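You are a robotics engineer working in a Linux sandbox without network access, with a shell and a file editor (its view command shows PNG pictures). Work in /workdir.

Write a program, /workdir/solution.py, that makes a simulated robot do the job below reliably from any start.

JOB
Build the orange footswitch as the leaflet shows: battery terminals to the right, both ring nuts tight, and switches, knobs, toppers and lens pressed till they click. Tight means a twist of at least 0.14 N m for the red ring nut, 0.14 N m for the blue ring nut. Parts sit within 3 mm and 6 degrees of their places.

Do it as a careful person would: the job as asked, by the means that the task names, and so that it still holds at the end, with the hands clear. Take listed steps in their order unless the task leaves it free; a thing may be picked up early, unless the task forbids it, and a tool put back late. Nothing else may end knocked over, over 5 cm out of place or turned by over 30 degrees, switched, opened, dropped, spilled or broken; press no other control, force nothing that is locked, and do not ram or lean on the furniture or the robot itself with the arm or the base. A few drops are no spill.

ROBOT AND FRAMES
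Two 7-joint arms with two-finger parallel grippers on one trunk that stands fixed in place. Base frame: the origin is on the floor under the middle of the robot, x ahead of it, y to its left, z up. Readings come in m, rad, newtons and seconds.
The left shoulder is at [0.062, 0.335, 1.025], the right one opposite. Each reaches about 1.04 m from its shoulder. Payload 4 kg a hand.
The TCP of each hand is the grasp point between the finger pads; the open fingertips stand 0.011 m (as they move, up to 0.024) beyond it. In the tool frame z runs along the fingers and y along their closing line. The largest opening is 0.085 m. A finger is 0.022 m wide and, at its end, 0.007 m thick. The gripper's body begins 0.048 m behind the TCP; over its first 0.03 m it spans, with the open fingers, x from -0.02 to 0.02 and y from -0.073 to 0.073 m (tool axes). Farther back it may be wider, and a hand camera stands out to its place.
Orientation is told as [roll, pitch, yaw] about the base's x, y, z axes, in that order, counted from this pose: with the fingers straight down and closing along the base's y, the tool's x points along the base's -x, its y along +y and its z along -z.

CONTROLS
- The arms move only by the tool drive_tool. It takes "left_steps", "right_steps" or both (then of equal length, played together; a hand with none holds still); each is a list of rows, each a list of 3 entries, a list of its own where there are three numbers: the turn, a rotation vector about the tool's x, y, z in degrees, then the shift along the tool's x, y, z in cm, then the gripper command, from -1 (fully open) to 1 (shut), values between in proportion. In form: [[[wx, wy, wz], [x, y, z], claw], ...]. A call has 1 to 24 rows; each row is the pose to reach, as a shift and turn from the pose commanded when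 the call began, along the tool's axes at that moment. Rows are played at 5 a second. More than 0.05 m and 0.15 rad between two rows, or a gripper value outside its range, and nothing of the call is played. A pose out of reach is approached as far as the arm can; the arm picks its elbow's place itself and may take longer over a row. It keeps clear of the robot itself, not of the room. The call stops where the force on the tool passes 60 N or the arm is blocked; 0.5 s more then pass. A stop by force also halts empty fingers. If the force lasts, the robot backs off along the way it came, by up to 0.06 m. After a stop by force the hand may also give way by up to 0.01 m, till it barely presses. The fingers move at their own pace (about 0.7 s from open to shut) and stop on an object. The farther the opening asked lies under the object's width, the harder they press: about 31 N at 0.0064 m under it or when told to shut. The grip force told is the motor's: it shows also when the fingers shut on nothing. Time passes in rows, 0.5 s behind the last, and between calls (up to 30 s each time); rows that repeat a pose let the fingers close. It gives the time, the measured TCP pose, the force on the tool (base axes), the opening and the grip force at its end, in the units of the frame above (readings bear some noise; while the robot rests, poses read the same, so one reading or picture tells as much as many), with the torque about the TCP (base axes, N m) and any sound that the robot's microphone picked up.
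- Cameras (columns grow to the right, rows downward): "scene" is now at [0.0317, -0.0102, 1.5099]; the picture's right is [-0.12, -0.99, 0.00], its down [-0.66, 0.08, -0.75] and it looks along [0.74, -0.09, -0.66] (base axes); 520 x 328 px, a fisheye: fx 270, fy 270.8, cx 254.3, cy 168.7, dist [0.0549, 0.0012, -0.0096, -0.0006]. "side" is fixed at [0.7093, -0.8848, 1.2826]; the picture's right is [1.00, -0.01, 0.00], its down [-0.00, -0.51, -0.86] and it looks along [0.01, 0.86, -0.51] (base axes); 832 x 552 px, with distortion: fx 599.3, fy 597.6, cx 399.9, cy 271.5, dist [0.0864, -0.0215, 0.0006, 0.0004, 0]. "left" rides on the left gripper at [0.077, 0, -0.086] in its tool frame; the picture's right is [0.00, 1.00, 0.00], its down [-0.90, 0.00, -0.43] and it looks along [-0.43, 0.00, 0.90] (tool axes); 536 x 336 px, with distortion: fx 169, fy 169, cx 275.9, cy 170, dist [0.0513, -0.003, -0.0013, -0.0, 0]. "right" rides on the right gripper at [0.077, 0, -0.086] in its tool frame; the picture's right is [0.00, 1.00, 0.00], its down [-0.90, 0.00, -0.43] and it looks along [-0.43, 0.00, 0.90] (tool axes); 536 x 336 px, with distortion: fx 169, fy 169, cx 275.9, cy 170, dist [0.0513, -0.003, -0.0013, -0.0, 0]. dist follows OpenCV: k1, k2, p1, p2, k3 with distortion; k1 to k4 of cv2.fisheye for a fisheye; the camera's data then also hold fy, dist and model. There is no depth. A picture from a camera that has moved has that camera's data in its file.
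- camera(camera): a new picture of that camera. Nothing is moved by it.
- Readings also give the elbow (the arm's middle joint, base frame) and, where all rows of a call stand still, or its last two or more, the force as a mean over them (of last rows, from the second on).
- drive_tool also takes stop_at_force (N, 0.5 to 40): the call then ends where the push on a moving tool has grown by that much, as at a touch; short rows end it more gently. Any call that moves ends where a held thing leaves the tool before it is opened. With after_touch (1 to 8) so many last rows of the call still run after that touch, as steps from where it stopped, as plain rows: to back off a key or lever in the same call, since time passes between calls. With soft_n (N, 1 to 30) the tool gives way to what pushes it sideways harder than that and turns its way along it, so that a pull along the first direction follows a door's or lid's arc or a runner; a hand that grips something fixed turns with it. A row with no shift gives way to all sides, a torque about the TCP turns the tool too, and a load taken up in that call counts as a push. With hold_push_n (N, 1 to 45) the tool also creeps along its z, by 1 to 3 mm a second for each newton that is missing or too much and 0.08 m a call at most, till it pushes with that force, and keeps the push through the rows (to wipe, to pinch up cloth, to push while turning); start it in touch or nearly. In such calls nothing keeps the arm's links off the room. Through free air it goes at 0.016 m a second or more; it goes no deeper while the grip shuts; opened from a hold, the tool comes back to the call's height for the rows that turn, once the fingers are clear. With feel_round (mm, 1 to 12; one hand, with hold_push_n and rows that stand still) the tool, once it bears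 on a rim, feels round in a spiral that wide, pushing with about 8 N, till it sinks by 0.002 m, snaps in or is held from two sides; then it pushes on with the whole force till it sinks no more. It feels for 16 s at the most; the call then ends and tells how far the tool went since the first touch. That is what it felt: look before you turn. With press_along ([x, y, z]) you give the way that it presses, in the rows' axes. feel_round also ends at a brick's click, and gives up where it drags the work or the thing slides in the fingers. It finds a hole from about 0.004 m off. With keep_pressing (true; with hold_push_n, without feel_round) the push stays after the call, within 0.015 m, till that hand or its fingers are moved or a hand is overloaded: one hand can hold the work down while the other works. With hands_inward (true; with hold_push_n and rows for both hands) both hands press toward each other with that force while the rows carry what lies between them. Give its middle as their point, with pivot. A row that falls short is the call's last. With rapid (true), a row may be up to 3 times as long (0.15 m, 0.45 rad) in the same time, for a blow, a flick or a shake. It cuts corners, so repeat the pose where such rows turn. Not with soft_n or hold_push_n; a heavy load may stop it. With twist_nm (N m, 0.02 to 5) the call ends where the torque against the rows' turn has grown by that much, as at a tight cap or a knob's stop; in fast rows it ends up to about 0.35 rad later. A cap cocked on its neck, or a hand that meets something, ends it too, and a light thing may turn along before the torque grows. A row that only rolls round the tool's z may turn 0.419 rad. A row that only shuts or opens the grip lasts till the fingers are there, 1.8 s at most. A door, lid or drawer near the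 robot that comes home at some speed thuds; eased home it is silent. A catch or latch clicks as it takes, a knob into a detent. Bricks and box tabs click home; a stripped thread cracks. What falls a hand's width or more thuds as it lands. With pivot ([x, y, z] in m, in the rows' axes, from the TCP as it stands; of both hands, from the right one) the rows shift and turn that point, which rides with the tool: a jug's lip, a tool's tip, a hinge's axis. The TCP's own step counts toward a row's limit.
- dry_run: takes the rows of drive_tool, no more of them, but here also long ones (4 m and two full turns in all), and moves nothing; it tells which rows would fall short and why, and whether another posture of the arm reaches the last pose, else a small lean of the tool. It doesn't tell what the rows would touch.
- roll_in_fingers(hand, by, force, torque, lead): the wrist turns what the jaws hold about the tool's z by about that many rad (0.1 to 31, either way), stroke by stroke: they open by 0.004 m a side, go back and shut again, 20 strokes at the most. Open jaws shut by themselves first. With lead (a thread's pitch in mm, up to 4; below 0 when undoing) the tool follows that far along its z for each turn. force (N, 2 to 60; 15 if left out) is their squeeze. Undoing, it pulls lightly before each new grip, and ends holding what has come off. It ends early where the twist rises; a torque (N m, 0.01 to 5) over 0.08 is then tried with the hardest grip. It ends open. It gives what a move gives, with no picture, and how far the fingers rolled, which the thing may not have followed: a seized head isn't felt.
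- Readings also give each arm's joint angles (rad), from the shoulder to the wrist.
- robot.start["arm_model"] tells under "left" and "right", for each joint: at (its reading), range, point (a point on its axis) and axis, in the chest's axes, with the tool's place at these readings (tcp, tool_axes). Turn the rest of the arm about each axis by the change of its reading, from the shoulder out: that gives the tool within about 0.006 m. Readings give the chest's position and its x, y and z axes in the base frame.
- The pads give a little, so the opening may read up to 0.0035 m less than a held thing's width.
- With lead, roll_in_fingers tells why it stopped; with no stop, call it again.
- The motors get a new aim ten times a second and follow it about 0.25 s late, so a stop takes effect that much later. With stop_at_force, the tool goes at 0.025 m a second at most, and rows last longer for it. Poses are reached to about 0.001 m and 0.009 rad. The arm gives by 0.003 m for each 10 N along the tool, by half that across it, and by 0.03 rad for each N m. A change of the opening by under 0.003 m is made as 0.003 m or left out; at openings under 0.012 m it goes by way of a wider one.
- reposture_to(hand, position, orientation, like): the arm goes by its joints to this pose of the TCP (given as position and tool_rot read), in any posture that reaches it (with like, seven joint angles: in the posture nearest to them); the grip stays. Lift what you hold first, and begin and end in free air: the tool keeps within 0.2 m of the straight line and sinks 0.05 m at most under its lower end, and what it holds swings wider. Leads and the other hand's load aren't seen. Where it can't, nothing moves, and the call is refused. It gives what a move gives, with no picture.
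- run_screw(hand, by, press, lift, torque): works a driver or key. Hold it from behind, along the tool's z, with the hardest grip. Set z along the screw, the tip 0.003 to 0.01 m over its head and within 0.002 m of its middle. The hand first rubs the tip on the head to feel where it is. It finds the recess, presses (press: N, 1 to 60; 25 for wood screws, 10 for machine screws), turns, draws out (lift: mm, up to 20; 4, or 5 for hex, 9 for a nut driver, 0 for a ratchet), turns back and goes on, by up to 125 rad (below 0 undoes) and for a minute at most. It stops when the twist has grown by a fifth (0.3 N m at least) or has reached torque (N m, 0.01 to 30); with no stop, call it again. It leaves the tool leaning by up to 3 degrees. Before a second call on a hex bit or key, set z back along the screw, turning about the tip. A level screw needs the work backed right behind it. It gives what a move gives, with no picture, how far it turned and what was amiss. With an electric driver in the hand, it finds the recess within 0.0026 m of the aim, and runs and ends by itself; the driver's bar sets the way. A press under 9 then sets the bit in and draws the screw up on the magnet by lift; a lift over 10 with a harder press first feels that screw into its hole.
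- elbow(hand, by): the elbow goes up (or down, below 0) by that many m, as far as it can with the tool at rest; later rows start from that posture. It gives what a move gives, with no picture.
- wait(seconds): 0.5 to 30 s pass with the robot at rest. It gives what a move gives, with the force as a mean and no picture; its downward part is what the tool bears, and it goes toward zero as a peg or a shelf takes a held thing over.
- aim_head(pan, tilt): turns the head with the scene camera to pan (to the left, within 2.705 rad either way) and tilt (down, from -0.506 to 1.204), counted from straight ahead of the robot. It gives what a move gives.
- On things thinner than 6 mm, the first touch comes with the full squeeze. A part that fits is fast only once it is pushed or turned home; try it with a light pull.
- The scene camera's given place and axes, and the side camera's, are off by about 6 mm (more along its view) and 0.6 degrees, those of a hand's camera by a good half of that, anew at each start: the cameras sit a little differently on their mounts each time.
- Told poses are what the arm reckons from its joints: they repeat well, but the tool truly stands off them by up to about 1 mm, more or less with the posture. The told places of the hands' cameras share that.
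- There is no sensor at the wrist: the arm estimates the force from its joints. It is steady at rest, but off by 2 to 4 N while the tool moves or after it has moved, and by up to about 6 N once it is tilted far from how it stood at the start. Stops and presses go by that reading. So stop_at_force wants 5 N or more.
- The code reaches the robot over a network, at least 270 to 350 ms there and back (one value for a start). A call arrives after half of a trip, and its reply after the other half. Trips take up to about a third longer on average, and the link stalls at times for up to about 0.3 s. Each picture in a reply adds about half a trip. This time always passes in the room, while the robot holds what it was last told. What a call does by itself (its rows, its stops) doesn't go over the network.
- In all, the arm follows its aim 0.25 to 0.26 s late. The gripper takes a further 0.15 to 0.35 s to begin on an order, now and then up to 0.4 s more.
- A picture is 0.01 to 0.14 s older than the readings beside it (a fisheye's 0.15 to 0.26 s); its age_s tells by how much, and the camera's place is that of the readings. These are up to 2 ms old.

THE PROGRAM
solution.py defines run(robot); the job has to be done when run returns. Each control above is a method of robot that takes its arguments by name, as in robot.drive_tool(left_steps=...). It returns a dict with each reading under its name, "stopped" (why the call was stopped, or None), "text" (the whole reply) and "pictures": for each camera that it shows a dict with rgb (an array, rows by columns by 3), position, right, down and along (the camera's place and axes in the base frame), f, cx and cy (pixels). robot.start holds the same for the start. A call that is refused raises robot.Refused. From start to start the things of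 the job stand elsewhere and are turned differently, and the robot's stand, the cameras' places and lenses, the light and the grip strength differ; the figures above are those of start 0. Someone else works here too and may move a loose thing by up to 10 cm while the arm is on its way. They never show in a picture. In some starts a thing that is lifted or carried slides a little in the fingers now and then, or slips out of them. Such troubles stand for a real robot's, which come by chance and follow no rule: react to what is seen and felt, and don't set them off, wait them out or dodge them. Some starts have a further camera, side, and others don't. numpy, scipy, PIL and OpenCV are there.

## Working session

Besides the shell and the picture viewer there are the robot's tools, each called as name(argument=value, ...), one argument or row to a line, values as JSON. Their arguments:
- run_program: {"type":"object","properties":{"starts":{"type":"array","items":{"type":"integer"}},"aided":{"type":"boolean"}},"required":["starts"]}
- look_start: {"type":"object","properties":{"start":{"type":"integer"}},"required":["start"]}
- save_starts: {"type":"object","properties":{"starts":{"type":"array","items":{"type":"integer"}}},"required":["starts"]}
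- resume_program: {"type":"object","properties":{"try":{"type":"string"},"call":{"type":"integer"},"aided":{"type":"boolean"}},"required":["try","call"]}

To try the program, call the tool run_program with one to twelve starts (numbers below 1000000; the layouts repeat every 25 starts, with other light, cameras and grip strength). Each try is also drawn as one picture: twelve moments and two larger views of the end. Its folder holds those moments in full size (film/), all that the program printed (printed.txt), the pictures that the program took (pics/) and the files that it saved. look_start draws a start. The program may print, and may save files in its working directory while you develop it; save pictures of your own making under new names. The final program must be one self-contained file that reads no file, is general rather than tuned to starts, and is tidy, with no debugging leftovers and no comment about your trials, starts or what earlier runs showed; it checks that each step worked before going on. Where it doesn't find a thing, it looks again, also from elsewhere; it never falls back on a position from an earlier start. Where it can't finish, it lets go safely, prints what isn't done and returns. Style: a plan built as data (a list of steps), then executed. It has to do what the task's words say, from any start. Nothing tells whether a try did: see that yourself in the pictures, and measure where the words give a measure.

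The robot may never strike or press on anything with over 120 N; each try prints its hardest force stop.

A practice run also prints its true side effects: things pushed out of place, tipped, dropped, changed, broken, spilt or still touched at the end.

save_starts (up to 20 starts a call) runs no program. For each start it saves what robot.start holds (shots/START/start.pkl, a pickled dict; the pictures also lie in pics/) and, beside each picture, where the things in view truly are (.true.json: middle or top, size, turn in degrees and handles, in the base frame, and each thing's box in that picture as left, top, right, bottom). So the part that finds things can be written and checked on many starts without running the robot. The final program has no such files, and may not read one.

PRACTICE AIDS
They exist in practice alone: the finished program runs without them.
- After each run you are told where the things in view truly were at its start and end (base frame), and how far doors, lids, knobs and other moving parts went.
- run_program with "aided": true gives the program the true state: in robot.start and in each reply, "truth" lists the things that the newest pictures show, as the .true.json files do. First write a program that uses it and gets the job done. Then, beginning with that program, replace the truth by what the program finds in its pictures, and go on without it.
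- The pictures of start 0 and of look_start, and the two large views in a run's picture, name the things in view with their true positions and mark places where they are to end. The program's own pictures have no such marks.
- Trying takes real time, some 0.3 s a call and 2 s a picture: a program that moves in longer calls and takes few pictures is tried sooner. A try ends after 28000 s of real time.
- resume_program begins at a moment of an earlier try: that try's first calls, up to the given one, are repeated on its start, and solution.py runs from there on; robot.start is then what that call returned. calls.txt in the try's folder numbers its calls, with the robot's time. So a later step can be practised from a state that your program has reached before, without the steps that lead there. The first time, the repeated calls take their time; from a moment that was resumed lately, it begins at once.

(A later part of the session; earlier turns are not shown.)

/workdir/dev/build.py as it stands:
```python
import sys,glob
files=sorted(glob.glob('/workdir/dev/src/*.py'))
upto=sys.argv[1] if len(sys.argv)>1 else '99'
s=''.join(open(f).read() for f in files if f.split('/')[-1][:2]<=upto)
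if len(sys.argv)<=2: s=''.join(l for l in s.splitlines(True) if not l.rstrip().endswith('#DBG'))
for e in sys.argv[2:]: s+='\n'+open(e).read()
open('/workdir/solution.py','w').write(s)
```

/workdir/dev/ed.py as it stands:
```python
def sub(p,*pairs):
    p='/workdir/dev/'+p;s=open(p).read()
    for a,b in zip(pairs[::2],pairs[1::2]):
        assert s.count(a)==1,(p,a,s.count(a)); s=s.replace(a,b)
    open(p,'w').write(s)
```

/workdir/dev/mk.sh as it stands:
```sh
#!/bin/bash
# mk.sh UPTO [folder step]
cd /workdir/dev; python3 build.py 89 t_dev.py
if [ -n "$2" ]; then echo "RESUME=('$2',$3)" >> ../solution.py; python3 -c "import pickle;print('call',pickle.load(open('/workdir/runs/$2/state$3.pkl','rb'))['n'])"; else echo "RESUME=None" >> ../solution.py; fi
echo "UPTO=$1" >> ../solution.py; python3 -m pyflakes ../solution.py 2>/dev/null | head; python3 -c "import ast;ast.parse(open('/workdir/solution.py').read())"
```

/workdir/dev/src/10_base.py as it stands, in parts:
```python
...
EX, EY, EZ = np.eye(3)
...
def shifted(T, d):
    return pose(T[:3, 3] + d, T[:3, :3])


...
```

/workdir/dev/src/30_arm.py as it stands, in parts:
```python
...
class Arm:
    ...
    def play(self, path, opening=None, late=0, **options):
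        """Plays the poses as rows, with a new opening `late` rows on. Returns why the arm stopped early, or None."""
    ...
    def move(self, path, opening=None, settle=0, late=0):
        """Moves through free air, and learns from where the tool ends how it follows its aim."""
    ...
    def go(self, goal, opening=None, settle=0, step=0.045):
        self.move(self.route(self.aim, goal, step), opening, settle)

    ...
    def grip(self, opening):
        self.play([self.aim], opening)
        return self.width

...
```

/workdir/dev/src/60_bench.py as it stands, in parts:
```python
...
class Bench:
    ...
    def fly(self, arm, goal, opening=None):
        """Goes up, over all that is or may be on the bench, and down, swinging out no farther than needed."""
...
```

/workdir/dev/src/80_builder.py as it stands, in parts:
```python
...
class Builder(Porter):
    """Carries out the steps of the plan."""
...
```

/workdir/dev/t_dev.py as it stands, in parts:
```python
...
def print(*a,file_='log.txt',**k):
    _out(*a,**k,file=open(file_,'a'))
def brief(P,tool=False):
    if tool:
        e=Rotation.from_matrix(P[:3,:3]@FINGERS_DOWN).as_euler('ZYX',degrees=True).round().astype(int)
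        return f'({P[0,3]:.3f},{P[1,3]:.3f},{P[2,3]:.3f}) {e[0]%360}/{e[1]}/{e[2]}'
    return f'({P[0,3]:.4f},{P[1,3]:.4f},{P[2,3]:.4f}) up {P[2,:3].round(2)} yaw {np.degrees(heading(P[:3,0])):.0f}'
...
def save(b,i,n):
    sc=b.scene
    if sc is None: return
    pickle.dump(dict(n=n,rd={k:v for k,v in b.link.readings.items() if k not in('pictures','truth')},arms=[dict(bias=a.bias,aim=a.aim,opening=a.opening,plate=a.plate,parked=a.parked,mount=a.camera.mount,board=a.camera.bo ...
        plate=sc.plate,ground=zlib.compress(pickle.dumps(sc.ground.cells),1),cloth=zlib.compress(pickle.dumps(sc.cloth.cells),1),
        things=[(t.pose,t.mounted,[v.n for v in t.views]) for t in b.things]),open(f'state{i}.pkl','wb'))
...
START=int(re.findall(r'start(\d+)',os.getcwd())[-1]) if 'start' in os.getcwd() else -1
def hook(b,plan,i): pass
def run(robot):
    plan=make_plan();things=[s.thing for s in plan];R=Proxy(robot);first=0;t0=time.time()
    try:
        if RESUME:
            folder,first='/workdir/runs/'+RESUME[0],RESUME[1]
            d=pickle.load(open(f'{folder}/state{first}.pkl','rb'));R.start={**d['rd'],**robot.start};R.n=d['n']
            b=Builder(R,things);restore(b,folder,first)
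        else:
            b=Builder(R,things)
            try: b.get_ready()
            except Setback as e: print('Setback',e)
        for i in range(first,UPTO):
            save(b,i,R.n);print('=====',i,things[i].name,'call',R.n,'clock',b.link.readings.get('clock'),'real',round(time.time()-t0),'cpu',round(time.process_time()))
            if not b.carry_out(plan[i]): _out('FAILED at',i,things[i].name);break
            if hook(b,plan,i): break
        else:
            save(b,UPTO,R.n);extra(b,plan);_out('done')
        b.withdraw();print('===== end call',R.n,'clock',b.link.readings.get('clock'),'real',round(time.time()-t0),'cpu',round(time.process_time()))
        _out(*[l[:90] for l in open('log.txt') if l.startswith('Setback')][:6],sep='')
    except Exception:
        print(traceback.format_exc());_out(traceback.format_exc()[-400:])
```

```bash
cd /workdir/dev; cat > e5.py <<'E'
from ed import sub
sub('t_dev.py','def hook(b,plan,i): pass\n','''def hook(b,plan,i): pass
DROPS={305:{0:.3,3:.25,5:.3,6:.5,14:.3},330:{1:.3,4:.1,7:.4,9:.4,12:.5}}.get(START,{})
STEP=[0]
_insert=Builder.insert
def insert(self,step,move):
    if STEP[0] in DROPS:
        f=DROPS.pop(STEP[0]);arm=move.arm;P=shifted(arm.aim,f*(move.place-arm.aim)[:3,3]*[1,1,0]+0.025*EZ)
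        self.fly(arm,P);load,arm.load=arm.load,None;arm.grip(min(arm.width+.02,.085));arm.play([arm.aim]*3);arm.go(shifted(arm.aim,.03*EZ));arm.grip(0);arm.load=load
        print('Setback injected at',brief(P,True))
    return _insert(self,step,move)
Builder.insert=insert
''',"save(b,i,R.n);print('=====',i","STEP[0]=i;save(b,i,R.n);print('=====',i")
E
python3 e5.py; ./mk.sh 15
```

```text
(no output)
```

run_program(
  starts=[1007,122,112,119,104,108,110,113,115,116,305,330],
  aided=true,
)

```text
start 1007: the program ran to its end; ended at 1457 s after 541 calls; force stops 0; side effects: none; picture: runs/018_start1007/film.png
truly, at the start (base frame, m): green battery middle [0.786, 0.305, 0.765], turned -90.0 degrees; nylon washer middle [0.786, -0.24, 0.766], turned -90.0 degrees; nylon washer middle [0.786, -0.32, 0.766], turned -90.0 degrees; circuit card middle [0.681, 0.16, 0.781], turned -90.0 degrees; orange cover middle [0.844, 0.082, 0.774], turned -61.0 degrees; red stomp switch middle [0.746, 0.29, 0.767], turned -117.0 degrees; red ring nut middle [0.732, -0.222, 0.761], turned 2.0 degrees; red switch topper middle [0.596, -0.218, 0.763], turned -130.0 degrees; blue stomp switch middle [0.701, 0.346, 0.767], turned 115.0 degrees; blue ring nut middle [0.664, -0.299, 0.761], turned 154.0 degrees; blue switch topper middle [0.616, -0.321, 0.763], turned 82.0 degrees; fluted knob middle [0.819, -0.4, 0.766], turned -123.0 degrees; fluted knob middle [0.76, -0.367, 0.766], turned -129.0 degrees; fluted knob middle [0.676, -0.362, 0.766], turned -150.0 degrees; yellow lens middle [0.636, -0.37, 0.763], turned 44.0 degrees; footswitch plate middle [0.696, -0.05, 0.772], turned -90.0 degrees
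truly, at the end (base frame, m): green battery middle [0.697, -0.05, 0.769], turned -90.0 degrees; nylon washer middle [0.697, -0.119, 0.801], turned -70.0 degrees; nylon washer middle [0.696, 0.016, 0.801], turned -113.0 degrees; circuit card middle [0.697, -0.051, 0.797], turned -89.0 degrees; orange cover middle [0.696, -0.051, 0.78], turned -90.0 degrees; red stomp switch middle [0.697, 0.017, 0.798], turned -180.0 degrees; red ring nut middle [0.697, 0.017, 0.807], turned 23.0 degrees; red switch topper middle [0.697, 0.017, 0.821], turned -126.0 degrees; blue stomp switch middle [0.697, -0.119, 0.798], turned -90.0 degrees; blue ring nut middle [0.697, -0.119, 0.807], turned 159.0 degrees; blue switch topper middle [0.697, -0.119, 0.821], turned 103.0 degrees; fluted knob middle [0.705, -0.079, 0.81], turned -59.0 degrees; fluted knob middle [0.705, -0.051, 0.81], turned 100.0 degrees; fluted knob middle [0.704, -0.023, 0.81], turned -117.0 degrees; yellow lens middle [0.682, -0.051, 0.807], turned 64.0 degrees; teal t-shirt middle [0.684, 0.491, 0.789], its own corners (two of the hem, then the upper outer ends) [[0.692, 0.398, 0.748], [0.665, 0.502, 0.747], [0.813, 0.411, 0.757], [0.624, 0.422, 0.746]], the middle of its top edge [0.716, 0.602, 0.75], 12% lying open
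done

start 122: the program ran to its end; ended at 2217 s after 926 calls; force stops 0; side effects: none; picture: runs/018_start122/film.png
truly, at the start (base frame, m): green battery middle [0.815, 0.301, 0.765], turned -11.0 degrees; nylon washer middle [0.786, -0.24, 0.766], turned -90.0 degrees; nylon washer middle [0.786, -0.32, 0.766], turned -90.0 degrees; circuit card middle [0.681, 0.16, 0.781], turned -90.0 degrees; orange cover middle [0.847, 0.173, 0.772], turned 92.0 degrees; red stomp switch middle [0.739, 0.338, 0.767], turned 31.0 degrees; red ring nut middle [0.677, -0.193, 0.761], turned 31.0 degrees; red switch topper middle [0.563, -0.276, 0.763], turned -171.0 degrees; blue stomp switch middle [0.6, 0.36, 0.761], turned 161.0 degrees; blue ring nut middle [0.604, -0.318, 0.761], turned 127.0 degrees; blue switch topper middle [0.505, -0.348, 0.751], turned -3.0 degrees; fluted knob middle [0.778, -0.36, 0.766], turned 33.0 degrees; fluted knob middle [0.726, -0.36, 0.766], turned -80.0 degrees; fluted knob middle [0.66, -0.368, 0.766], turned 43.0 degrees; yellow lens middle [0.516, -0.377, 0.752], turned -170.0 degrees; footswitch plate middle [0.696, -0.05, 0.772], turned -90.0 degrees
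truly, at the end (base frame, m): green battery middle [0.697, -0.05, 0.769], turned -90.0 degrees; nylon washer middle [0.696, -0.119, 0.801], turned -62.0 degrees; nylon washer middle [0.697, 0.017, 0.801], turned -41.0 degrees; circuit card middle [0.697, -0.051, 0.797], turned -90.0 degrees; orange cover middle [0.697, -0.051, 0.78], turned -90.0 degrees; red stomp switch middle [0.697, 0.018, 0.798], turned 180.0 degrees; red ring nut middle [0.697, 0.018, 0.807], turned 61.0 degrees; red switch topper middle [0.697, 0.018, 0.821], turned -151.0 degrees; blue stomp switch middle [0.697, -0.118, 0.798], turned -90.0 degrees; blue ring nut middle [0.697, -0.118, 0.807], turned 144.0 degrees; blue switch topper middle [0.697, -0.118, 0.821], turned -169.0 degrees; fluted knob middle [0.705, -0.051, 0.81], turned 126.0 degrees; fluted knob middle [0.706, -0.023, 0.81], turned -77.0 degrees; fluted knob middle [0.705, -0.079, 0.81], turned 104.0 degrees; yellow lens middle [0.682, -0.051, 0.807], turned 5.0 degrees; teal t-shirt middle [0.684, 0.491, 0.789], its own corners (two of the hem, then the upper outer ends) [[0.692, 0.398, 0.748], [0.665, 0.502, 0.747], [0.813, 0.411, 0.757], [0.624, 0.422, 0.746]], the middle of its top edge [0.716, 0.602, 0.75], 12% lying open
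done
Setback with the lens: the lens couldn't be got into a good grip
Setback with the lens: the lens couldn't be got into a good grip

start 112: the program ran to its end; ended at 741 s after 330 calls; force stops 0; side effects: none; picture: runs/018_start112/film.png
truly, at the start (base frame, m): green battery middle [0.772, 0.347, 0.765], turned 143.0 degrees; nylon washer middle [0.786, -0.24, 0.766], turned -90.0 degrees; nylon washer middle [0.786, -0.32, 0.766], turned -90.0 degrees; circuit card middle [0.681, 0.16, 0.781], turned -90.0 degrees; orange cover middle [0.863, 0.109, 0.77], turned 85.0 degrees; red stomp switch middle [0.679, 0.319, 0.767], turned 34.0 degrees; red ring nut middle [0.66, -0.235, 0.761], turned -27.0 degrees; red switch topper middle [0.603, -0.164, 0.763], turned -148.0 degrees; blue stomp switch middle [0.644, 0.357, 0.761], turned 88.0 degrees; blue ring nut middle [0.667, -0.292, 0.761], turned -97.0 degrees; blue switch topper middle [0.595, -0.305, 0.763], turned -152.0 degrees; fluted knob middle [0.776, -0.39, 0.766], turned 176.0 degrees; fluted knob middle [0.741, -0.41, 0.766], turned -90.0 degrees; fluted knob middle [0.708, -0.394, 0.766], turned -171.0 degrees; yellow lens middle [0.622, -0.364, 0.763], turned -70.0 degrees; footswitch plate middle [0.696, -0.05, 0.772], turned -90.0 degrees
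truly, at the end (base frame, m): green battery middle [0.697, -0.05, 0.769], turned -90.0 degrees; nylon washer middle [0.786, -0.24, 0.766], turned -90.0 degrees; nylon washer middle [0.786, -0.32, 0.766], turned -90.0 degrees; circuit card middle [0.697, -0.05, 0.797], turned -90.0 degrees; orange cover middle [0.92, 0.181, 0.764], turned 86.0 degrees; red stomp switch middle [0.696, 0.018, 0.798], turned 90.0 degrees; red ring nut middle [0.66, -0.235, 0.761], turned -27.0 degrees; red switch topper middle [0.603, -0.164, 0.763], turned -148.0 degrees; blue stomp switch middle [0.696, -0.118, 0.798], turned 0.0 degrees; blue ring nut middle [0.667, -0.292, 0.761], turned -97.0 degrees; blue switch topper middle [0.595, -0.305, 0.763], turned -152.0 degrees; fluted knob middle [0.776, -0.39, 0.766], turned 176.0 degrees; fluted knob middle [0.741, -0.41, 0.766], turned -90.0 degrees; fluted knob middle [0.708, -0.394, 0.766], turned -171.0 degrees; yellow lens middle [0.622, -0.364, 0.763], turned -70.0 degrees; teal t-shirt middle [0.683, 0.492, 0.788], its own corners (two of the hem, then the upper outer ends) [[0.692, 0.398, 0.748], [0.664, 0.502, 0.747], [0.812, 0.411, 0.757], [0.624, 0.423, 0.746]], the middle of its top edge [0.716, 0.602, 0.75], 12% lying open
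FAILED at 4 cover
Setback with the cover: no way to move the cover was found
Setback with the cover: no way to move the cover was found
Setback with the cover: no way to move the cover was found
Setback with the cover: no way to move the cover was found
Setback with the cover: no way to move the cover was found
Setback with the cover: no way to move the cover was found

start 119: the program ran to its end; ended at 1490 s after 554 calls; force stops 0; side effects: none; picture: runs/018_start119/film.png
truly, at the start (base frame, m): green battery middle [0.769, 0.346, 0.765], turned 114.0 degrees; nylon washer middle [0.786, -0.24, 0.766], turned -90.0 degrees; nylon washer middle [0.786, -0.32, 0.766], turned -90.0 degrees; circuit card middle [0.681, 0.16, 0.781], turned -90.0 degrees; orange cover middle [0.86, 0.147, 0.764], turned -90.0 degrees; red stomp switch middle [0.64, 0.349, 0.767], turned 107.0 degrees; red ring nut middle [0.7, -0.235, 0.761], turned -173.0 degrees; red switch topper middle [0.612, -0.259, 0.763], turned -165.0 degrees; blue stomp switch middle [0.583, 0.331, 0.767], turned -22.0 degrees; blue ring nut middle [0.716, -0.296, 0.761], turned 122.0 degrees; blue switch topper middle [0.549, -0.291, 0.763], turned -62.0 degrees; fluted knob middle [0.796, -0.372, 0.766], turned 8.0 degrees; fluted knob middle [0.725, -0.359, 0.766], turned -138.0 degrees; fluted knob middle [0.686, -0.41, 0.766], turned -90.0 degrees; yellow lens middle [0.587, -0.355, 0.763], turned -40.0 degrees; footswitch plate middle [0.696, -0.05, 0.772], turned -90.0 degrees
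truly, at the end (base frame, m): green battery middle [0.697, -0.05, 0.769], turned -90.0 degrees; nylon washer middle [0.696, -0.119, 0.801], turned -89.0 degrees; nylon washer middle [0.697, 0.017, 0.801], turned -109.0 degrees; circuit card middle [0.697, -0.051, 0.797], turned -90.0 degrees; orange cover middle [0.696, -0.052, 0.78], turned -90.0 degrees; red stomp switch middle [0.696, 0.017, 0.798], turned 180.0 degrees; red ring nut middle [0.696, 0.017, 0.807], turned -156.0 degrees; red switch topper middle [0.696, 0.017, 0.821], turned -146.0 degrees; blue stomp switch middle [0.696, -0.119, 0.798], turned 0.0 degrees; blue ring nut middle [0.696, -0.119, 0.807], turned 129.0 degrees; blue switch topper middle [0.696, -0.119, 0.821], turned -21.0 degrees; fluted knob middle [0.705, -0.051, 0.81], turned 57.0 degrees; fluted knob middle [0.705, -0.023, 0.81], turned -115.0 degrees; fluted knob middle [0.705, -0.079, 0.81], turned -58.0 degrees; yellow lens middle [0.682, -0.051, 0.807], turned 64.0 degrees; teal t-shirt middle [0.683, 0.492, 0.789], its own corners (two of the hem, then the upper outer ends) [[0.692, 0.398, 0.748], [0.664, 0.502, 0.747], [0.812, 0.411, 0.757], [0.624, 0.423, 0.746]], the middle of its top edge [0.716, 0.602, 0.75], 12% lying open
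done

start 104: the program ran to its end; ended at 1478 s after 556 calls; force stops 0; side effects: none; picture: runs/018_start104/film.png
truly, at the start (base frame, m): green battery middle [0.795, 0.295, 0.765], turned 78.0 degrees; nylon washer middle [0.786, -0.29, 0.766], turned -90.0 degrees; nylon washer middle [0.786, -0.37, 0.766], turned -90.0 degrees; circuit card middle [0.681, 0.11, 0.781], turned -90.0 degrees; orange cover middle [0.861, 0.207, 0.773], turned -13.0 degrees; red stomp switch middle [0.665, 0.289, 0.767], turned 48.0 degrees; red ring nut middle [0.688, -0.277, 0.761], turned -9.0 degrees; red switch topper middle [0.609, -0.341, 0.763], turned 46.0 degrees; blue stomp switch middle [0.558, 0.212, 0.767], turned 174.0 degrees; blue ring nut middle [0.721, -0.37, 0.761], turned -90.0 degrees; blue switch topper middle [0.645, -0.392, 0.763], turned -176.0 degrees; fluted knob middle [0.779, -0.423, 0.766], turned -174.0 degrees; fluted knob middle [0.741, -0.46, 0.766], turned -90.0 degrees; fluted knob middle [0.663, -0.447, 0.766], turned -60.0 degrees; yellow lens middle [0.594, -0.473, 0.763], turned -167.0 degrees; footswitch plate middle [0.696, -0.1, 0.772], turned -90.0 degrees
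truly, at the end (base frame, m): green battery middle [0.696, -0.1, 0.769], turned -90.0 degrees; nylon washer middle [0.696, -0.169, 0.801], turned -62.0 degrees; nylon washer middle [0.696, -0.034, 0.801], turned -52.0 degrees; circuit card middle [0.696, -0.101, 0.797], turned -90.0 degrees; orange cover middle [0.696, -0.101, 0.78], turned -90.0 degrees; red stomp switch middle [0.696, -0.033, 0.798], turned 0.0 degrees; red ring nut middle [0.696, -0.033, 0.807], turned 8.0 degrees; red switch topper middle [0.696, -0.033, 0.821], turned 65.0 degrees; blue stomp switch middle [0.696, -0.169, 0.798], turned 0.0 degrees; blue ring nut middle [0.696, -0.169, 0.807], turned -63.0 degrees; blue switch topper middle [0.696, -0.169, 0.821], turned -161.0 degrees; fluted knob middle [0.704, -0.102, 0.81], turned -122.0 degrees; fluted knob middle [0.704, -0.074, 0.81], turned -55.0 degrees; fluted knob middle [0.704, -0.13, 0.81], turned -14.0 degrees; yellow lens middle [0.681, -0.101, 0.807], turned -119.0 degrees; teal t-shirt middle [0.684, 0.441, 0.789], its own corners (two of the hem, then the upper outer ends) [[0.692, 0.348, 0.748], [0.665, 0.452, 0.747], [0.813, 0.361, 0.757], [0.624, 0.372, 0.746]], the middle of its top edge [0.716, 0.552, 0.75], 12% lying open
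done
Setback with the knob: the knob doesn't go onto its seat

start 108: the program ran to its end; ended at 1753 s after 681 calls; force stops 0; side effects: none; picture: runs/018_start108/film.png
truly, at the start (base frame, m): green battery middle [0.818, 0.32, 0.765], turned 115.0 degrees; nylon washer middle [0.786, -0.24, 0.766], turned -90.0 degrees; nylon washer middle [0.786, -0.32, 0.766], turned -90.0 degrees; circuit card middle [0.681, 0.16, 0.781], turned -90.0 degrees; orange cover middle [0.866, 0.006, 0.773], turned 48.0 degrees; red stomp switch middle [0.721, 0.31, 0.782], turned -90.0 degrees; red ring nut middle [0.675, -0.21, 0.761], turned -55.0 degrees; red switch topper middle [0.617, -0.158, 0.763], turned -149.0 degrees; blue stomp switch middle [0.628, 0.299, 0.767], turned -16.0 degrees; blue ring nut middle [0.726, -0.225, 0.761], turned -4.0 degrees; blue switch topper middle [0.627, -0.256, 0.763], turned -39.0 degrees; fluted knob middle [0.785, -0.379, 0.766], turned -8.0 degrees; fluted knob middle [0.721, -0.376, 0.766], turned -180.0 degrees; fluted knob middle [0.62, -0.352, 0.766], turned -142.0 degrees; yellow lens middle [0.6, -0.426, 0.763], turned -120.0 degrees; footswitch plate middle [0.696, -0.05, 0.772], turned -90.0 degrees
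truly, at the end (base frame, m): green battery middle [0.696, -0.05, 0.769], turned -91.0 degrees; nylon washer middle [0.695, -0.118, 0.801], turned -82.0 degrees; nylon washer middle [0.696, 0.017, 0.801], turned -82.0 degrees; circuit card middle [0.696, -0.05, 0.797], turned -90.0 degrees; orange cover middle [0.696, -0.051, 0.78], turned -90.0 degrees; red stomp switch middle [0.697, 0.017, 0.798], turned -90.0 degrees; red ring nut middle [0.697, 0.017, 0.807], turned -37.0 degrees; red switch topper middle [0.697, 0.017, 0.821], turned -132.0 degrees; blue stomp switch middle [0.696, -0.119, 0.798], turned 0.0 degrees; blue ring nut middle [0.696, -0.119, 0.807], turned -3.0 degrees; blue switch topper middle [0.696, -0.119, 0.821], turned -22.0 degrees; fluted knob middle [0.704, -0.022, 0.81], turned 20.0 degrees; fluted knob middle [0.704, -0.078, 0.81], turned -118.0 degrees; fluted knob middle [0.704, -0.05, 0.81], turned -112.0 degrees; yellow lens middle [0.681, -0.05, 0.807], turned -86.0 degrees; teal t-shirt middle [0.684, 0.491, 0.789], its own corners (two of the hem, then the upper outer ends) [[0.692, 0.398, 0.748], [0.665, 0.502, 0.747], [0.813, 0.411, 0.757], [0.624, 0.422, 0.746]], the middle of its top edge [0.716, 0.602, 0.75], 12% lying open
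done
Setback with the battery: something is in the way of putting the battery down
Setback with the cover: the cover doesn't go onto its seat
Setback with the knob: the knob isn't to be made out

start 110: the program ran to its end; ended at 2435 s after 911 calls; force stops 1, the hardest at 69 N; side effects: none; picture: runs/018_start110/film.png
truly, at the start (base frame, m): green battery middle [0.806, 0.233, 0.765], turned -137.0 degrees; nylon washer middle [0.786, -0.29, 0.766], turned -90.0 degrees; nylon washer middle [0.786, -0.37, 0.766], turned -90.0 degrees; circuit card middle [0.681, 0.11, 0.781], turned -90.0 degrees; orange cover middle [0.848, 0.031, 0.774], turned -129.0 degrees; red stomp switch middle [0.666, 0.238, 0.767], turned -74.0 degrees; red ring nut middle [0.746, -0.244, 0.761], turned -155.0 degrees; red switch topper middle [0.622, -0.204, 0.763], turned 161.0 degrees; blue stomp switch middle [0.575, 0.21, 0.767], turned -95.0 degrees; blue ring nut middle [0.696, -0.335, 0.761], turned -58.0 degrees; blue switch topper middle [0.596, -0.368, 0.763], turned 118.0 degrees; fluted knob middle [0.823, -0.407, 0.766], turned 175.0 degrees; fluted knob middle [0.751, -0.479, 0.766], turned 42.0 degrees; fluted knob middle [0.649, -0.48, 0.766], turned 48.0 degrees; yellow lens middle [0.6, -0.41, 0.763], turned -11.0 degrees; footswitch plate middle [0.696, -0.1, 0.772], turned -90.0 degrees
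truly, at the end (base frame, m): green battery middle [0.646, -0.1, 0.765], turned -90.0 degrees; nylon washer middle [0.697, -0.167, 0.801], turned -10.0 degrees; nylon washer middle [0.696, -0.03, 0.801], turned -62.0 degrees; circuit card middle [0.607, -0.098, 0.776], turned -93.0 degrees; orange cover middle [0.696, -0.098, 0.78], turned -90.0 degrees; red stomp switch middle [0.697, -0.031, 0.798], turned 180.0 degrees; red ring nut middle [0.697, -0.031, 0.807], turned -127.0 degrees; red switch topper middle [0.622, -0.204, 0.763], turned 160.0 degrees; blue stomp switch middle [0.696, -0.167, 0.798], turned 0.0 degrees; blue ring nut middle [0.696, -0.167, 0.807], turned -33.0 degrees; blue switch topper middle [0.596, -0.368, 0.763], turned 118.0 degrees; fluted knob middle [0.705, -0.072, 0.809], turned 31.0 degrees; fluted knob middle [0.7, -0.053, 0.809], turned 13.0 degrees; fluted knob middle [0.649, -0.48, 0.766], turned 48.0 degrees; yellow lens middle [0.6, -0.41, 0.763], turned -11.0 degrees; teal t-shirt middle [0.683, 0.442, 0.789], its own corners (two of the hem, then the upper outer ends) [[0.692, 0.348, 0.748], [0.664, 0.452, 0.747], [0.812, 0.361, 0.757], [0.624, 0.373, 0.746]], the middle of its top edge [0.716, 0.552, 0.75], 12% lying open
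FAILED at 9 knob
Setback with the cover: the right arm was stopped: stopped in row 1 (right hand): the forcSetback with the cover: the cover slipped in the fingers
Setback with the cover: something is in the way of putting the cover down
Setback with the cover: something is in the way of putting the cover down
Setback with the knob: the knob hasn't clicked
Setback with the knob: something is in the way of putting the knob down

start 113: the program did not end by itself; ended at 99 s after 43 calls; force stops 0; side effects: none; picture: runs/018_start113/film.png
truly, at the start (base frame, m): green battery middle [0.772, 0.333, 0.765], turned 162.0 degrees; nylon washer middle [0.786, -0.24, 0.766], turned -90.0 degrees; nylon washer middle [0.786, -0.32, 0.766], turned -90.0 degrees; circuit card middle [0.681, 0.16, 0.781], turned -90.0 degrees; orange cover middle [0.842, -0.004, 0.775], turned 125.0 degrees; red stomp switch middle [0.721, 0.31, 0.782], turned -90.0 degrees; red ring nut middle [0.69, -0.246, 0.761], turned -174.0 degrees; red switch topper middle [0.673, -0.198, 0.763], turned 26.0 degrees; blue stomp switch middle [0.665, 0.34, 0.767], turned 146.0 degrees; blue ring nut middle [0.693, -0.331, 0.761], turned 29.0 degrees; blue switch topper middle [0.575, -0.309, 0.763], turned 73.0 degrees; fluted knob middle [0.792, -0.364, 0.766], turned 92.0 degrees; fluted knob middle [0.734, -0.393, 0.766], turned 152.0 degrees; fluted knob middle [0.64, -0.414, 0.766], turned -10.0 degrees; yellow lens middle [0.611, -0.377, 0.763], turned 59.0 degrees; footswitch plate middle [0.696, -0.05, 0.772], turned -90.0 degrees
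truly, at the end (base frame, m): green battery middle [0.772, 0.333, 0.765], turned 162.0 degrees; nylon washer middle [0.786, -0.24, 0.766], turned -90.0 degrees; nylon washer middle [0.786, -0.32, 0.766], turned -90.0 degrees; circuit card middle [0.681, 0.16, 0.781], turned -90.0 degrees; orange cover middle [0.842, -0.004, 0.775], turned 125.0 degrees; red stomp switch middle [0.721, 0.31, 0.782], turned -90.0 degrees; red ring nut middle [0.69, -0.246, 0.761], turned -174.0 degrees; red switch topper middle [0.673, -0.198, 0.763], turned 26.0 degrees; blue stomp switch middle [0.665, 0.34, 0.767], turned 146.0 degrees; blue ring nut middle [0.693, -0.331, 0.761], turned 29.0 degrees; blue switch topper middle [0.575, -0.309, 0.763], turned 73.0 degrees; fluted knob middle [0.792, -0.364, 0.766], turned 92.0 degrees; fluted knob middle [0.734, -0.393, 0.766], turned 152.0 degrees; fluted knob middle [0.64, -0.414, 0.766], turned -10.0 degrees; yellow lens middle [0.611, -0.377, 0.763], turned 59.0 degrees; teal t-shirt middle [0.684, 0.491, 0.789], its own corners (two of the hem, then the upper outer ends) [[0.692, 0.398, 0.748], [0.665, 0.502, 0.747], [0.813, 0.411, 0.757], [0.624, 0.422, 0.746]], the middle of its top edge [0.716, 0.602, 0.75], 12% lying open

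start 115: the program ran to its end; ended at 1442 s after 541 calls; force stops 0; side effects: none; picture: runs/018_start115/film.png
truly, at the start (base frame, m): green battery middle [0.758, 0.283, 0.765], turned -162.0 degrees; nylon washer middle [0.786, -0.29, 0.766], turned -90.0 degrees; nylon washer middle [0.786, -0.37, 0.766], turned -90.0 degrees; circuit card middle [0.681, 0.11, 0.781], turned -90.0 degrees; orange cover middle [0.84, 0.0, 0.774], turned 100.0 degrees; red stomp switch middle [0.668, 0.317, 0.755], turned 157.0 degrees; red ring nut middle [0.718, -0.275, 0.761], turned 55.0 degrees; red switch topper middle [0.64, -0.243, 0.763], turned -32.0 degrees; blue stomp switch middle [0.611, 0.23, 0.767], turned -42.0 degrees; blue ring nut middle [0.735, -0.338, 0.761], turned -176.0 degrees; blue switch topper middle [0.604, -0.35, 0.763], turned -92.0 degrees; fluted knob middle [0.803, -0.448, 0.766], turned 69.0 degrees; fluted knob middle [0.749, -0.429, 0.766], turned -157.0 degrees; fluted knob middle [0.697, -0.426, 0.766], turned -125.0 degrees; yellow lens middle [0.652, -0.487, 0.763], turned 26.0 degrees; footswitch plate middle [0.696, -0.1, 0.772], turned -90.0 degrees
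truly, at the end (base frame, m): green battery middle [0.696, -0.1, 0.769], turned -90.0 degrees; nylon washer middle [0.696, -0.169, 0.801], turned -67.0 degrees; nylon washer middle [0.696, -0.033, 0.801], turned -58.0 degrees; circuit card middle [0.697, -0.101, 0.797], turned -90.0 degrees; orange cover middle [0.697, -0.101, 0.78], turned -90.0 degrees; red stomp switch middle [0.696, -0.033, 0.798], turned 90.0 degrees; red ring nut middle [0.696, -0.033, 0.807], turned 65.0 degrees; red switch topper middle [0.696, -0.033, 0.821], turned -8.0 degrees; blue stomp switch middle [0.696, -0.169, 0.798], turned 0.0 degrees; blue ring nut middle [0.696, -0.169, 0.807], turned -172.0 degrees; blue switch topper middle [0.696, -0.169, 0.821], turned -75.0 degrees; fluted knob middle [0.705, -0.101, 0.81], turned 162.0 degrees; fluted knob middle [0.705, -0.073, 0.81], turned -154.0 degrees; fluted knob middle [0.705, -0.129, 0.81], turned -76.0 degrees; yellow lens middle [0.682, -0.101, 0.807], turned 120.0 degrees; teal t-shirt middle [0.684, 0.441, 0.788], its own corners (two of the hem, then the upper outer ends) [[0.692, 0.348, 0.748], [0.665, 0.452, 0.747], [0.813, 0.361, 0.757], [0.624, 0.372, 0.746]], the middle of its top edge [0.716, 0.552, 0.75], 12% lying open
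done

start 116: the program ran to its end; ended at 1407 s after 531 calls; force stops 0; side effects: none; picture: runs/018_start116/film.png
truly, at the start (base frame, m): green battery middle [0.786, 0.305, 0.765], turned -90.0 degrees; nylon washer middle [0.786, -0.24, 0.766], turned -90.0 degrees; nylon washer middle [0.786, -0.32, 0.766], turned -90.0 degrees; circuit card middle [0.681, 0.16, 0.781], turned -90.0 degrees; orange cover middle [0.856, 0.192, 0.774], turned -35.0 degrees; red stomp switch middle [0.737, 0.343, 0.767], turned 106.0 degrees; red ring nut middle [0.73, -0.289, 0.761], turned 70.0 degrees; red switch topper middle [0.597, -0.202, 0.763], turned -160.0 degrees; blue stomp switch middle [0.572, 0.364, 0.759], turned 160.0 degrees; blue ring nut middle [0.677, -0.356, 0.761], turned 29.0 degrees; blue switch topper middle [0.553, -0.355, 0.763], turned 157.0 degrees; fluted knob middle [0.796, -0.41, 0.766], turned -90.0 degrees; fluted knob middle [0.745, -0.4, 0.766], turned -83.0 degrees; fluted knob middle [0.686, -0.41, 0.766], turned -90.0 degrees; yellow lens middle [0.623, -0.384, 0.763], turned -176.0 degrees; footswitch plate middle [0.696, -0.05, 0.772], turned -90.0 degrees
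truly, at the end (base frame, m): green battery middle [0.696, -0.05, 0.769], turned -90.0 degrees; nylon washer middle [0.696, -0.119, 0.801], turned -62.0 degrees; nylon washer middle [0.696, 0.017, 0.801], turned -66.0 degrees; circuit card middle [0.697, -0.051, 0.797], turned -90.0 degrees; orange cover middle [0.696, -0.052, 0.78], turned -90.0 degrees; red stomp switch middle [0.696, 0.017, 0.798], turned 90.0 degrees; red ring nut middle [0.696, 0.017, 0.807], turned 81.0 degrees; red switch topper middle [0.696, 0.017, 0.821], turned -150.0 degrees; blue stomp switch middle [0.696, -0.119, 0.798], turned 90.0 degrees; blue ring nut middle [0.696, -0.119, 0.807], turned 52.0 degrees; blue switch topper middle [0.696, -0.119, 0.821], turned -133.0 degrees; fluted knob middle [0.705, -0.023, 0.81], turned -32.0 degrees; fluted knob middle [0.705, -0.051, 0.81], turned 68.0 degrees; fluted knob middle [0.705, -0.079, 0.81], turned -62.0 degrees; yellow lens middle [0.682, -0.051, 0.807], turned -100.0 degrees; teal t-shirt middle [0.684, 0.491, 0.788], its own corners (two of the hem, then the upper outer ends) [[0.692, 0.398, 0.748], [0.665, 0.502, 0.747], [0.813, 0.411, 0.757], [0.624, 0.422, 0.746]], the middle of its top edge [0.716, 0.602, 0.75], 12% lying open
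done

start 305: the program ran to its end; ended at 1321 s after 607 calls; force stops 0; side effects: none; picture: runs/018_start305/film.png
truly, at the start (base frame, m): green battery middle [0.786, 0.255, 0.765], turned -90.0 degrees; nylon washer middle [0.786, -0.29, 0.766], turned -90.0 degrees; nylon washer middle [0.786, -0.37, 0.766], turned -90.0 degrees; circuit card middle [0.681, 0.11, 0.781], turned -90.0 degrees; orange cover middle [0.608, 0.106, 0.776], turned -93.0 degrees; red stomp switch middle [0.689, 0.3, 0.767], turned 90.0 degrees; red ring nut middle [0.703, -0.268, 0.761], turned 169.0 degrees; red switch topper middle [0.55, -0.24, 0.763], turned -31.0 degrees; blue stomp switch middle [0.617, 0.245, 0.767], turned 45.0 degrees; blue ring nut middle [0.712, -0.319, 0.761], turned 158.0 degrees; blue switch topper middle [0.581, -0.337, 0.763], turned 173.0 degrees; fluted knob middle [0.802, -0.422, 0.766], turned 119.0 degrees; fluted knob middle [0.741, -0.46, 0.766], turned -90.0 degrees; fluted knob middle [0.722, -0.412, 0.766], turned 19.0 degrees; yellow lens middle [0.644, -0.43, 0.763], turned 44.0 degrees; footswitch plate middle [0.696, -0.1, 0.772], turned -90.0 degrees
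truly, at the end (base frame, m): green battery middle [0.696, -0.101, 0.769], turned -90.0 degrees; nylon washer middle [0.745, -0.213, 0.761], turned -100.0 degrees; nylon washer middle [0.696, -0.032, 0.801], turned -50.0 degrees; circuit card middle [0.696, -0.1, 0.797], turned -90.0 degrees; orange cover middle [0.696, -0.1, 0.78], turned -90.0 degrees; red stomp switch middle [0.696, -0.033, 0.798], turned -1.0 degrees; red ring nut middle [0.703, -0.268, 0.761], turned 169.0 degrees; red switch topper middle [0.55, -0.24, 0.763], turned -31.0 degrees; blue ring nut middle [0.712, -0.319, 0.761], turned 158.0 degrees; blue switch topper middle [0.581, -0.337, 0.763], turned 173.0 degrees; fluted knob middle [0.802, -0.422, 0.766], turned 119.0 degrees; fluted knob middle [0.741, -0.46, 0.766], turned -90.0 degrees; fluted knob middle [0.722, -0.412, 0.766], turned 19.0 degrees; yellow lens middle [0.644, -0.43, 0.763], turned 44.0 degrees; teal t-shirt middle [0.684, 0.441, 0.789], its own corners (two of the hem, then the upper outer ends) [[0.692, 0.348, 0.748], [0.665, 0.452, 0.747], [0.813, 0.361, 0.757], [0.624, 0.372, 0.746]], the middle of its top edge [0.716, 0.552, 0.75], 12% lying open; folded teal t-shirt middle [0.707, -0.683, 0.774], turned -89.0 degrees
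FAILED at 6 washer
Setback injected at (0.643,-0.071,0.825) 270/0/0
Setback with the battery: the battery slipped in the fingers
Setback injected at (0.684,0.054,0.826) 270/14/0
Setback with the card: the card slipped in the fingers
Setback injected at (0.756,-0.267,0.824) 166/7/0
Setback with the washer: the washer slipped in the fingers

start 330: the program ran to its end; ended at 2753 s after 1224 calls; force stops 0; side effects: none; picture: runs/018_start330/film.png
truly, at the start (base frame, m): green battery middle [0.786, 0.255, 0.765], turned -90.0 degrees; nylon washer middle [0.786, -0.29, 0.766], turned -90.0 degrees; nylon washer middle [0.786, -0.37, 0.766], turned -90.0 degrees; circuit card middle [0.681, 0.11, 0.781], turned -90.0 degrees; orange cover middle [0.608, 0.106, 0.776], turned -93.0 degrees; red stomp switch middle [0.689, 0.3, 0.767], turned 90.0 degrees; red ring nut middle [0.703, -0.268, 0.761], turned 169.0 degrees; red switch topper middle [0.55, -0.24, 0.763], turned -31.0 degrees; blue stomp switch middle [0.617, 0.245, 0.767], turned 45.0 degrees; blue ring nut middle [0.712, -0.319, 0.761], turned 158.0 degrees; blue switch topper middle [0.581, -0.337, 0.763], turned 173.0 degrees; fluted knob middle [0.802, -0.422, 0.766], turned 119.0 degrees; fluted knob middle [0.741, -0.46, 0.766], turned -90.0 degrees; fluted knob middle [0.722, -0.412, 0.766], turned 19.0 degrees; yellow lens middle [0.644, -0.43, 0.763], turned 44.0 degrees; folded teal t-shirt middle [0.707, -0.683, 0.774], turned -89.0 degrees
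truly, at the end (base frame, m): green battery middle [0.697, -0.1, 0.769], turned -90.0 degrees; nylon washer middle [0.786, -0.29, 0.766], turned -90.0 degrees; nylon washer middle [0.786, -0.37, 0.766], turned -90.0 degrees; circuit card middle [0.696, -0.1, 0.797], turned -90.0 degrees; orange cover middle [0.696, -0.1, 0.78], turned -90.0 degrees; red stomp switch middle [0.697, -0.032, 0.798], turned 90.0 degrees; red ring nut middle [0.703, -0.268, 0.761], turned 169.0 degrees; red switch topper middle [0.55, -0.24, 0.763], turned -31.0 degrees; blue ring nut middle [0.712, -0.319, 0.761], turned 158.0 degrees; blue switch topper middle [0.581, -0.337, 0.763], turned 173.0 degrees; fluted knob middle [0.802, -0.422, 0.766], turned 119.0 degrees; fluted knob middle [0.741, -0.46, 0.766], turned -90.0 degrees; fluted knob middle [0.722, -0.412, 0.766], turned 19.0 degrees; yellow lens middle [0.644, -0.43, 0.763], turned 44.0 degrees; teal t-shirt middle [0.667, 0.442, 0.779], its own corners (two of the hem, then the upper outer ends) [[0.692, 0.345, 0.749], [0.663, 0.452, 0.747], [0.817, 0.368, 0.757], [0.623, 0.371, 0.746]], the middle of its top edge [0.716, 0.553, 0.75], 15% lying open; folded teal t-shirt middle [0.707, -0.683, 0.774], turned -89.0 degrees
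FAILED at 5 washer
Setback injected at (0.748,0.091,0.830) 111/7/0
Setback with the red switch: the red switch slipped in the fingers
Setback with the card: the card doesn't sit right
Setback with the cover: the left arm was stopped: stopped in row 12 (left hand): the held Setback injected at (0.617,0.083,0.830) 87/-7/0
Setback with the cover: the cover slipped in the fingers
```

```bash
cd /workdir/runs; tail -5 018_start113/log.txt | cut -c1-200; cat 018_start113/printed.txt | tail; tail -3 018_start113/replies.txt | cut -c1-200; tail -3 018_start113/calls.txt; ls -la 018_start113 | head -20; c(){ sed -n "/===== $2 /,/===== $3/p" $1/log.txt | grep -av "survey\|^plate\|^above\|^hover 0.[6-9]" | cut -c1-150 | sed 's/examine [a-z ]*/ex /; s/TRUE [a-z ]*/T /; s/truth [a-z ]*/t /'; }; c 018_start112 4 end | head -30; echo; c 018_start110 4 5 | head -70
```

```text
blue topper (0.5761,-0.3098,0.7632) up [-0.  0.  1.] yaw 11
lens (0.6120,-0.3780,0.7634) up [-0.  0.  1.] yaw 2
===== 0 battery call 38 clock 71.7 real 108 cpu 18
examine battery 2 0.97 (0.7720,0.3332,0.7656) up [-0. -0.  1.] yaw 162
   TRUE green battery [-0.1  0.2  0.4] tilt 0 0.0 yaw 162.0 162.0 [0.757, 0.774]
41  left_steps=22 |t 97.6 [0.773, 0.3368, 0.793] [0.0, 0.0, 1.309] [0.5, -1.5, -1.1] [0.13, 0.24, 0.04] 0.0849 0.1
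42  left_steps=1 |t 98.6 [0.7731, 0.3368, 0.7931] [0.0, 0.0, 1.309] [0.4, -1.5, -0.9] [0.11, 0.24, 0.06] 0.0849 0.1
  view 16 left (0.773,0.337,0.793) 75/0/0
41 97.6 s drive_tool
42 98.6 s drive_tool
43 99.0 s camera
total 10652
drwxr-xr-x  4 agent agent    4096 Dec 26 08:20 .
drwxr-xr-x 48 agent agent    4096 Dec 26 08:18 ..
-rw-r--r--  1 agent agent     823 Jan  1  1970 calls.txt
drwxr-xr-x  2 agent agent    4096 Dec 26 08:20 film
-rw-r--r--  1 agent agent 1452838 Jan  1  1970 film.png
-rw-r--r--  1 agent agent    1142 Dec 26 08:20 log.txt
-rw-r--r--  1 agent agent   45764 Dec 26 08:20 notes.pkl
drwxr-xr-x  2 agent agent    4096 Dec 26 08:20 pics
-rw-r--r--  1 agent agent       0 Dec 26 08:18 printed.txt
-rw-r--r--  1 agent agent    3875 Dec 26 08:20 replies.txt
-rw-r--r--  1 agent agent   97802 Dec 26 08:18 solution.py
-rw-r--r--  1 agent agent   69946 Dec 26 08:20 state0.pkl
-rw-r--r--  1 agent agent 9199915 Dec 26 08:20 views.pkl
===== 4 cover call 187 clock 416.6 real 626 cpu 27
ex 2 0.53 (0.8628,0.1102,0.7720) up [0.01 0.22 0.98] yaw 85
   T [-57.2 -70.8   8. ] tilt 0 12.7 yaw 86.0 85.4 [0.745, 0.784]
ex 3 0.38 (0.8737,0.1485,0.7845) up [ 0.14 -0.95 -0.28] yaw -111
   T [-46.3 -32.5  20.5] tilt 0 106.1 yaw 86.0 -110.7 [0.745, 0.784]
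ex 2 1.0 (0.9200,0.1810,0.7651) up [-0.  0.  1.] yaw 85
   T [-0.   0.   1.1] tilt 0 0.0 yaw 86.0 85.3 [0.745, 0.784]
Setback with the cover: no way to move the cover was found
ex 2 0.99 (0.9199,0.1809,0.7651) up [-0.  0.  1.] yaw 85
   T [-0.1 -0.1  1.1] tilt 0 0.0 yaw 86.0 85.3 [0.745, 0.784]
Setback with the cover: no way to move the cover was found
ex 2 0.99 (0.9199,0.1812,0.7651) up [-0.  0.  1.] yaw 85
   T [-0.1  0.2  1.1] tilt 0 0.0 yaw 86.0 85.2 [0.745, 0.784]
Setback with the cover: no way to move the cover was found
ex 2 0.99 (0.9199,0.1811,0.7651) up [-0.  0.  1.] yaw 85
   T [-0.1  0.1  1.1] tilt 0 0.0 yaw 86.0 85.2 [0.745, 0.784]
Setback with the cover: no way to move the cover was found
ex 2 0.98 (0.9199,0.1811,0.7651) up [-0.  0.  1.] yaw 85
   T [-0.1  0.1  1.1] tilt 0 0.0 yaw 86.0 85.3 [0.745, 0.784]
Setback with the cover: no way to move the cover was found
ex 2 0.99 (0.9199,0.1811,0.7651) up [-0.  0.  1.] yaw 85
   T [-0.1  0.1  1.1] tilt 0 0.0 yaw 86.0 85.3 [0.745, 0.784]
Setback with the cover: no way to move the cover was found
===== end call 330 clock 741.0 real 972 cpu 58

===== 4 cover call 213 clock 483.8 real 569 cpu 29
ex 2 0.87 (0.8493,0.0301,0.7743) up [ 0.08 -0.09  0.99] yaw -130
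   T [ 0.3 -0.9  0.3] tilt 7 6.9 yaw -129.0 -129.6 [0.745, 0.803]
ex 3 0.93 (0.8493,0.0300,0.7740) up [ 0.07 -0.09  0.99] yaw -129
   T [ 0.3 -1.   0. ] tilt 7 6.7 yaw -129.0 -129.4 [0.745, 0.803]
plan cost 2.5 18.4 False
move right (0.843,0.020,0.789) 226/38/-7 False
hover 1.03 (0.8492,0.0306,0.7740) up [ 0.07 -0.09  0.99] yaw -130 [-0.1  0.6  0. ]
grip 58.1 [ 0.2 -0.  -0.2] [0.  0.3 0. ]
stop (0.598,-0.074,0.790) 270/42/0
in hand 0.84 0.89 [-1.   0.2  1.9] [-0.2 -4.3  0.3] 62.0
   t [-2.4  2.5  8.6] tilt 18 4.1 yaw -91.0 -89.7
  call 237 stopped in row 1 (right hand): the force on the tool passed its limit at 69 N (the readings are from after the []
Setback with the cover: the right arm was stopped: stopped in row 1 (right hand): the force on the tool passed its limit at 69 N (the readings are fro
ex 2 0.91 (0.8516,0.0247,0.7738) up [ 0.08 -0.08  0.99] yaw -132
   T [ 0.6 -0.3 -0.2] tilt 6 6.2 yaw -132.0 -131.9 [0.745, 0.803]
ex 3 0.93 (0.8514,0.0249,0.7738) up [ 0.07 -0.08  0.99] yaw -132
   T [ 0.4 -0.1 -0.1] tilt 6 6.4 yaw -132.0 -132.0 [0.745, 0.803]
plan cost 2.6 17.4 False
move right (0.846,0.019,0.789) 225/28/2 False
hover 1.02 (0.8511,0.0248,0.7738) up [ 0.07 -0.08  0.99] yaw -132 [-0.4 -0.1  0. ]
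grip 58.1 [-7.   0.   0.1] [0.  0.8 0. ]
stop (0.598,-0.070,0.791) 270/32/0
  call 284 stopped in row 5 (right hand): the held thing left the tool; the commanded pose is now the measured one []
Setback with the cover: the cover slipped in the fingers
ex 2 0.91 (0.8547,0.0225,0.7736) up [ 0.08 -0.07  0.99] yaw -137
   T [ 0.7 -0.5 -0.4] tilt 6 6.0 yaw -136.0 -136.9 [0.745, 0.802]
ex 3 0.93 (0.8547,0.0226,0.7736) up [ 0.08 -0.07  0.99] yaw -137
   T [ 0.7 -0.4 -0.4] tilt 6 5.9 yaw -136.0 -136.9 [0.745, 0.802]
plan cost 2.6 17.4 False
move right (0.849,0.017,0.789) 221/28/2 False
hover 1.01 (0.8548,0.0225,0.7736) up [ 0.08 -0.07  0.99] yaw -136 [ 0.1 -0.1  0. ]
grip 58.7 [-7.   0.  -0.2] [0.  0.4 0. ]
stop (0.598,-0.071,0.792) 270/32/0
in hand 1.0 1.01 [-0.3 -0.  -1.9] [-0.  0.  0.] 58.1
   t [-0.3 -0.7  0.9] tilt 2 0.1 yaw -90.0 -90.0
Setback with the cover: something is in the way of putting the cover down
ex 2 0.91 (0.8558,0.0211,0.7734) up [ 0.08 -0.07  0.99] yaw -141
   T [ 0.8 -0.9 -0.5] tilt 6 5.8 yaw -140.0 -140.6 [0.745, 0.802]
ex 3 0.93 (0.8558,0.0212,0.7735) up [ 0.08 -0.07  0.99] yaw -141
   T [ 0.8 -0.8 -0.4] tilt 6 5.8 yaw -140.0 -140.6 [0.745, 0.802]
plan cost 2.7 17.8 False
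move right (0.849,0.016,0.789) 217/28/3 False
hover 1.01 (0.8560,0.0211,0.7735) up [ 0.08 -0.07  0.99] yaw -140 [ 0.2 -0.1  0. ]
grip 58.4 [-7.2  0.  -0.1] [0.  0.4 0. ]
stop (0.598,0.010,0.792) 270/32/0
in hand 0.77 0.8 [ 0.2 -0.2  3.8] [ 0.  -1.3 -0.1] 58.1
   t [-0.9  4.3  9.2] tilt 14 0.6 yaw -90.0 -89.6
Setback with the cover: something is in the way of putting the cover down
ex 2 0.92 (0.8568,0.0160,0.7736) up [ 0.08 -0.05  1.  ] yaw -147
   T [ 0.8  0.  -0.3] tilt 6 5.5 yaw -146.0 -146.6 [0.745, 0.802]
ex 3 0.93 (0.8567,0.0161,0.7736) up [ 0.08 -0.05  1.  ] yaw -147
   T [ 0.7  0.1 -0.3] tilt 6 5.5 yaw -146.0 -146.5 [0.745, 0.802]
plan cost 1.2 18.0 False
move right (0.850,0.011,0.789) 212/27/-3 False
hover 1.01 (0.8573,0.0156,0.7736) up [ 0.08 -0.05  1.  ] yaw -146 [ 0.6 -0.5  0. ]
grip 58.1 [ 0.2  0.  -0.1] [0.  0.1 0. ]
stop (0.598,0.090,0.790) 270/32/0
in hand 1.02 1.04 [-0.5 -0.2 -1.1] [-0.1  0.2 -0. ] 58.1
   t [-0.4 -0.6  2.4] tilt 0 0.3 yaw -90.0 -90.1
ex 2 0.95 (0.5988,0.0992,0.7767) up [-0.  0.  1.] yaw -90
   T [-0.2 -0.8  0.7] tilt 0 0.0 yaw -90.0 -89.9 [0.757, 0.796]
plan cost 0.1 1.2 True
move right (0.599,0.098,0.790) 90/-7/0 (0.696,-0.102,0.793) 90/-7/0
hover 1.02 (0.5988,0.0992,0.7767) up [-0.  0.  1.] yaw -90 [0. 0. 0.]
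grip 58.1 [ 0.  -0.   0.1] [0.  0.3 0. ]
in hand 0.93 0.96 [ 0.1 -0.  -0.6] [-0.   1.4 -0. ] 58.1
   t [-0.2 -1.3  0.5] tilt 0 1.3 yaw -90.0 -90.4
rim [ 0.3  0.2 29.9] allowed 4.0 [-2.1 -0.7 -0.1] False
  call 462 stopped in row 8 (right hand): it sank and bears again, or is held from two sides; the commanded pose is now t []
```

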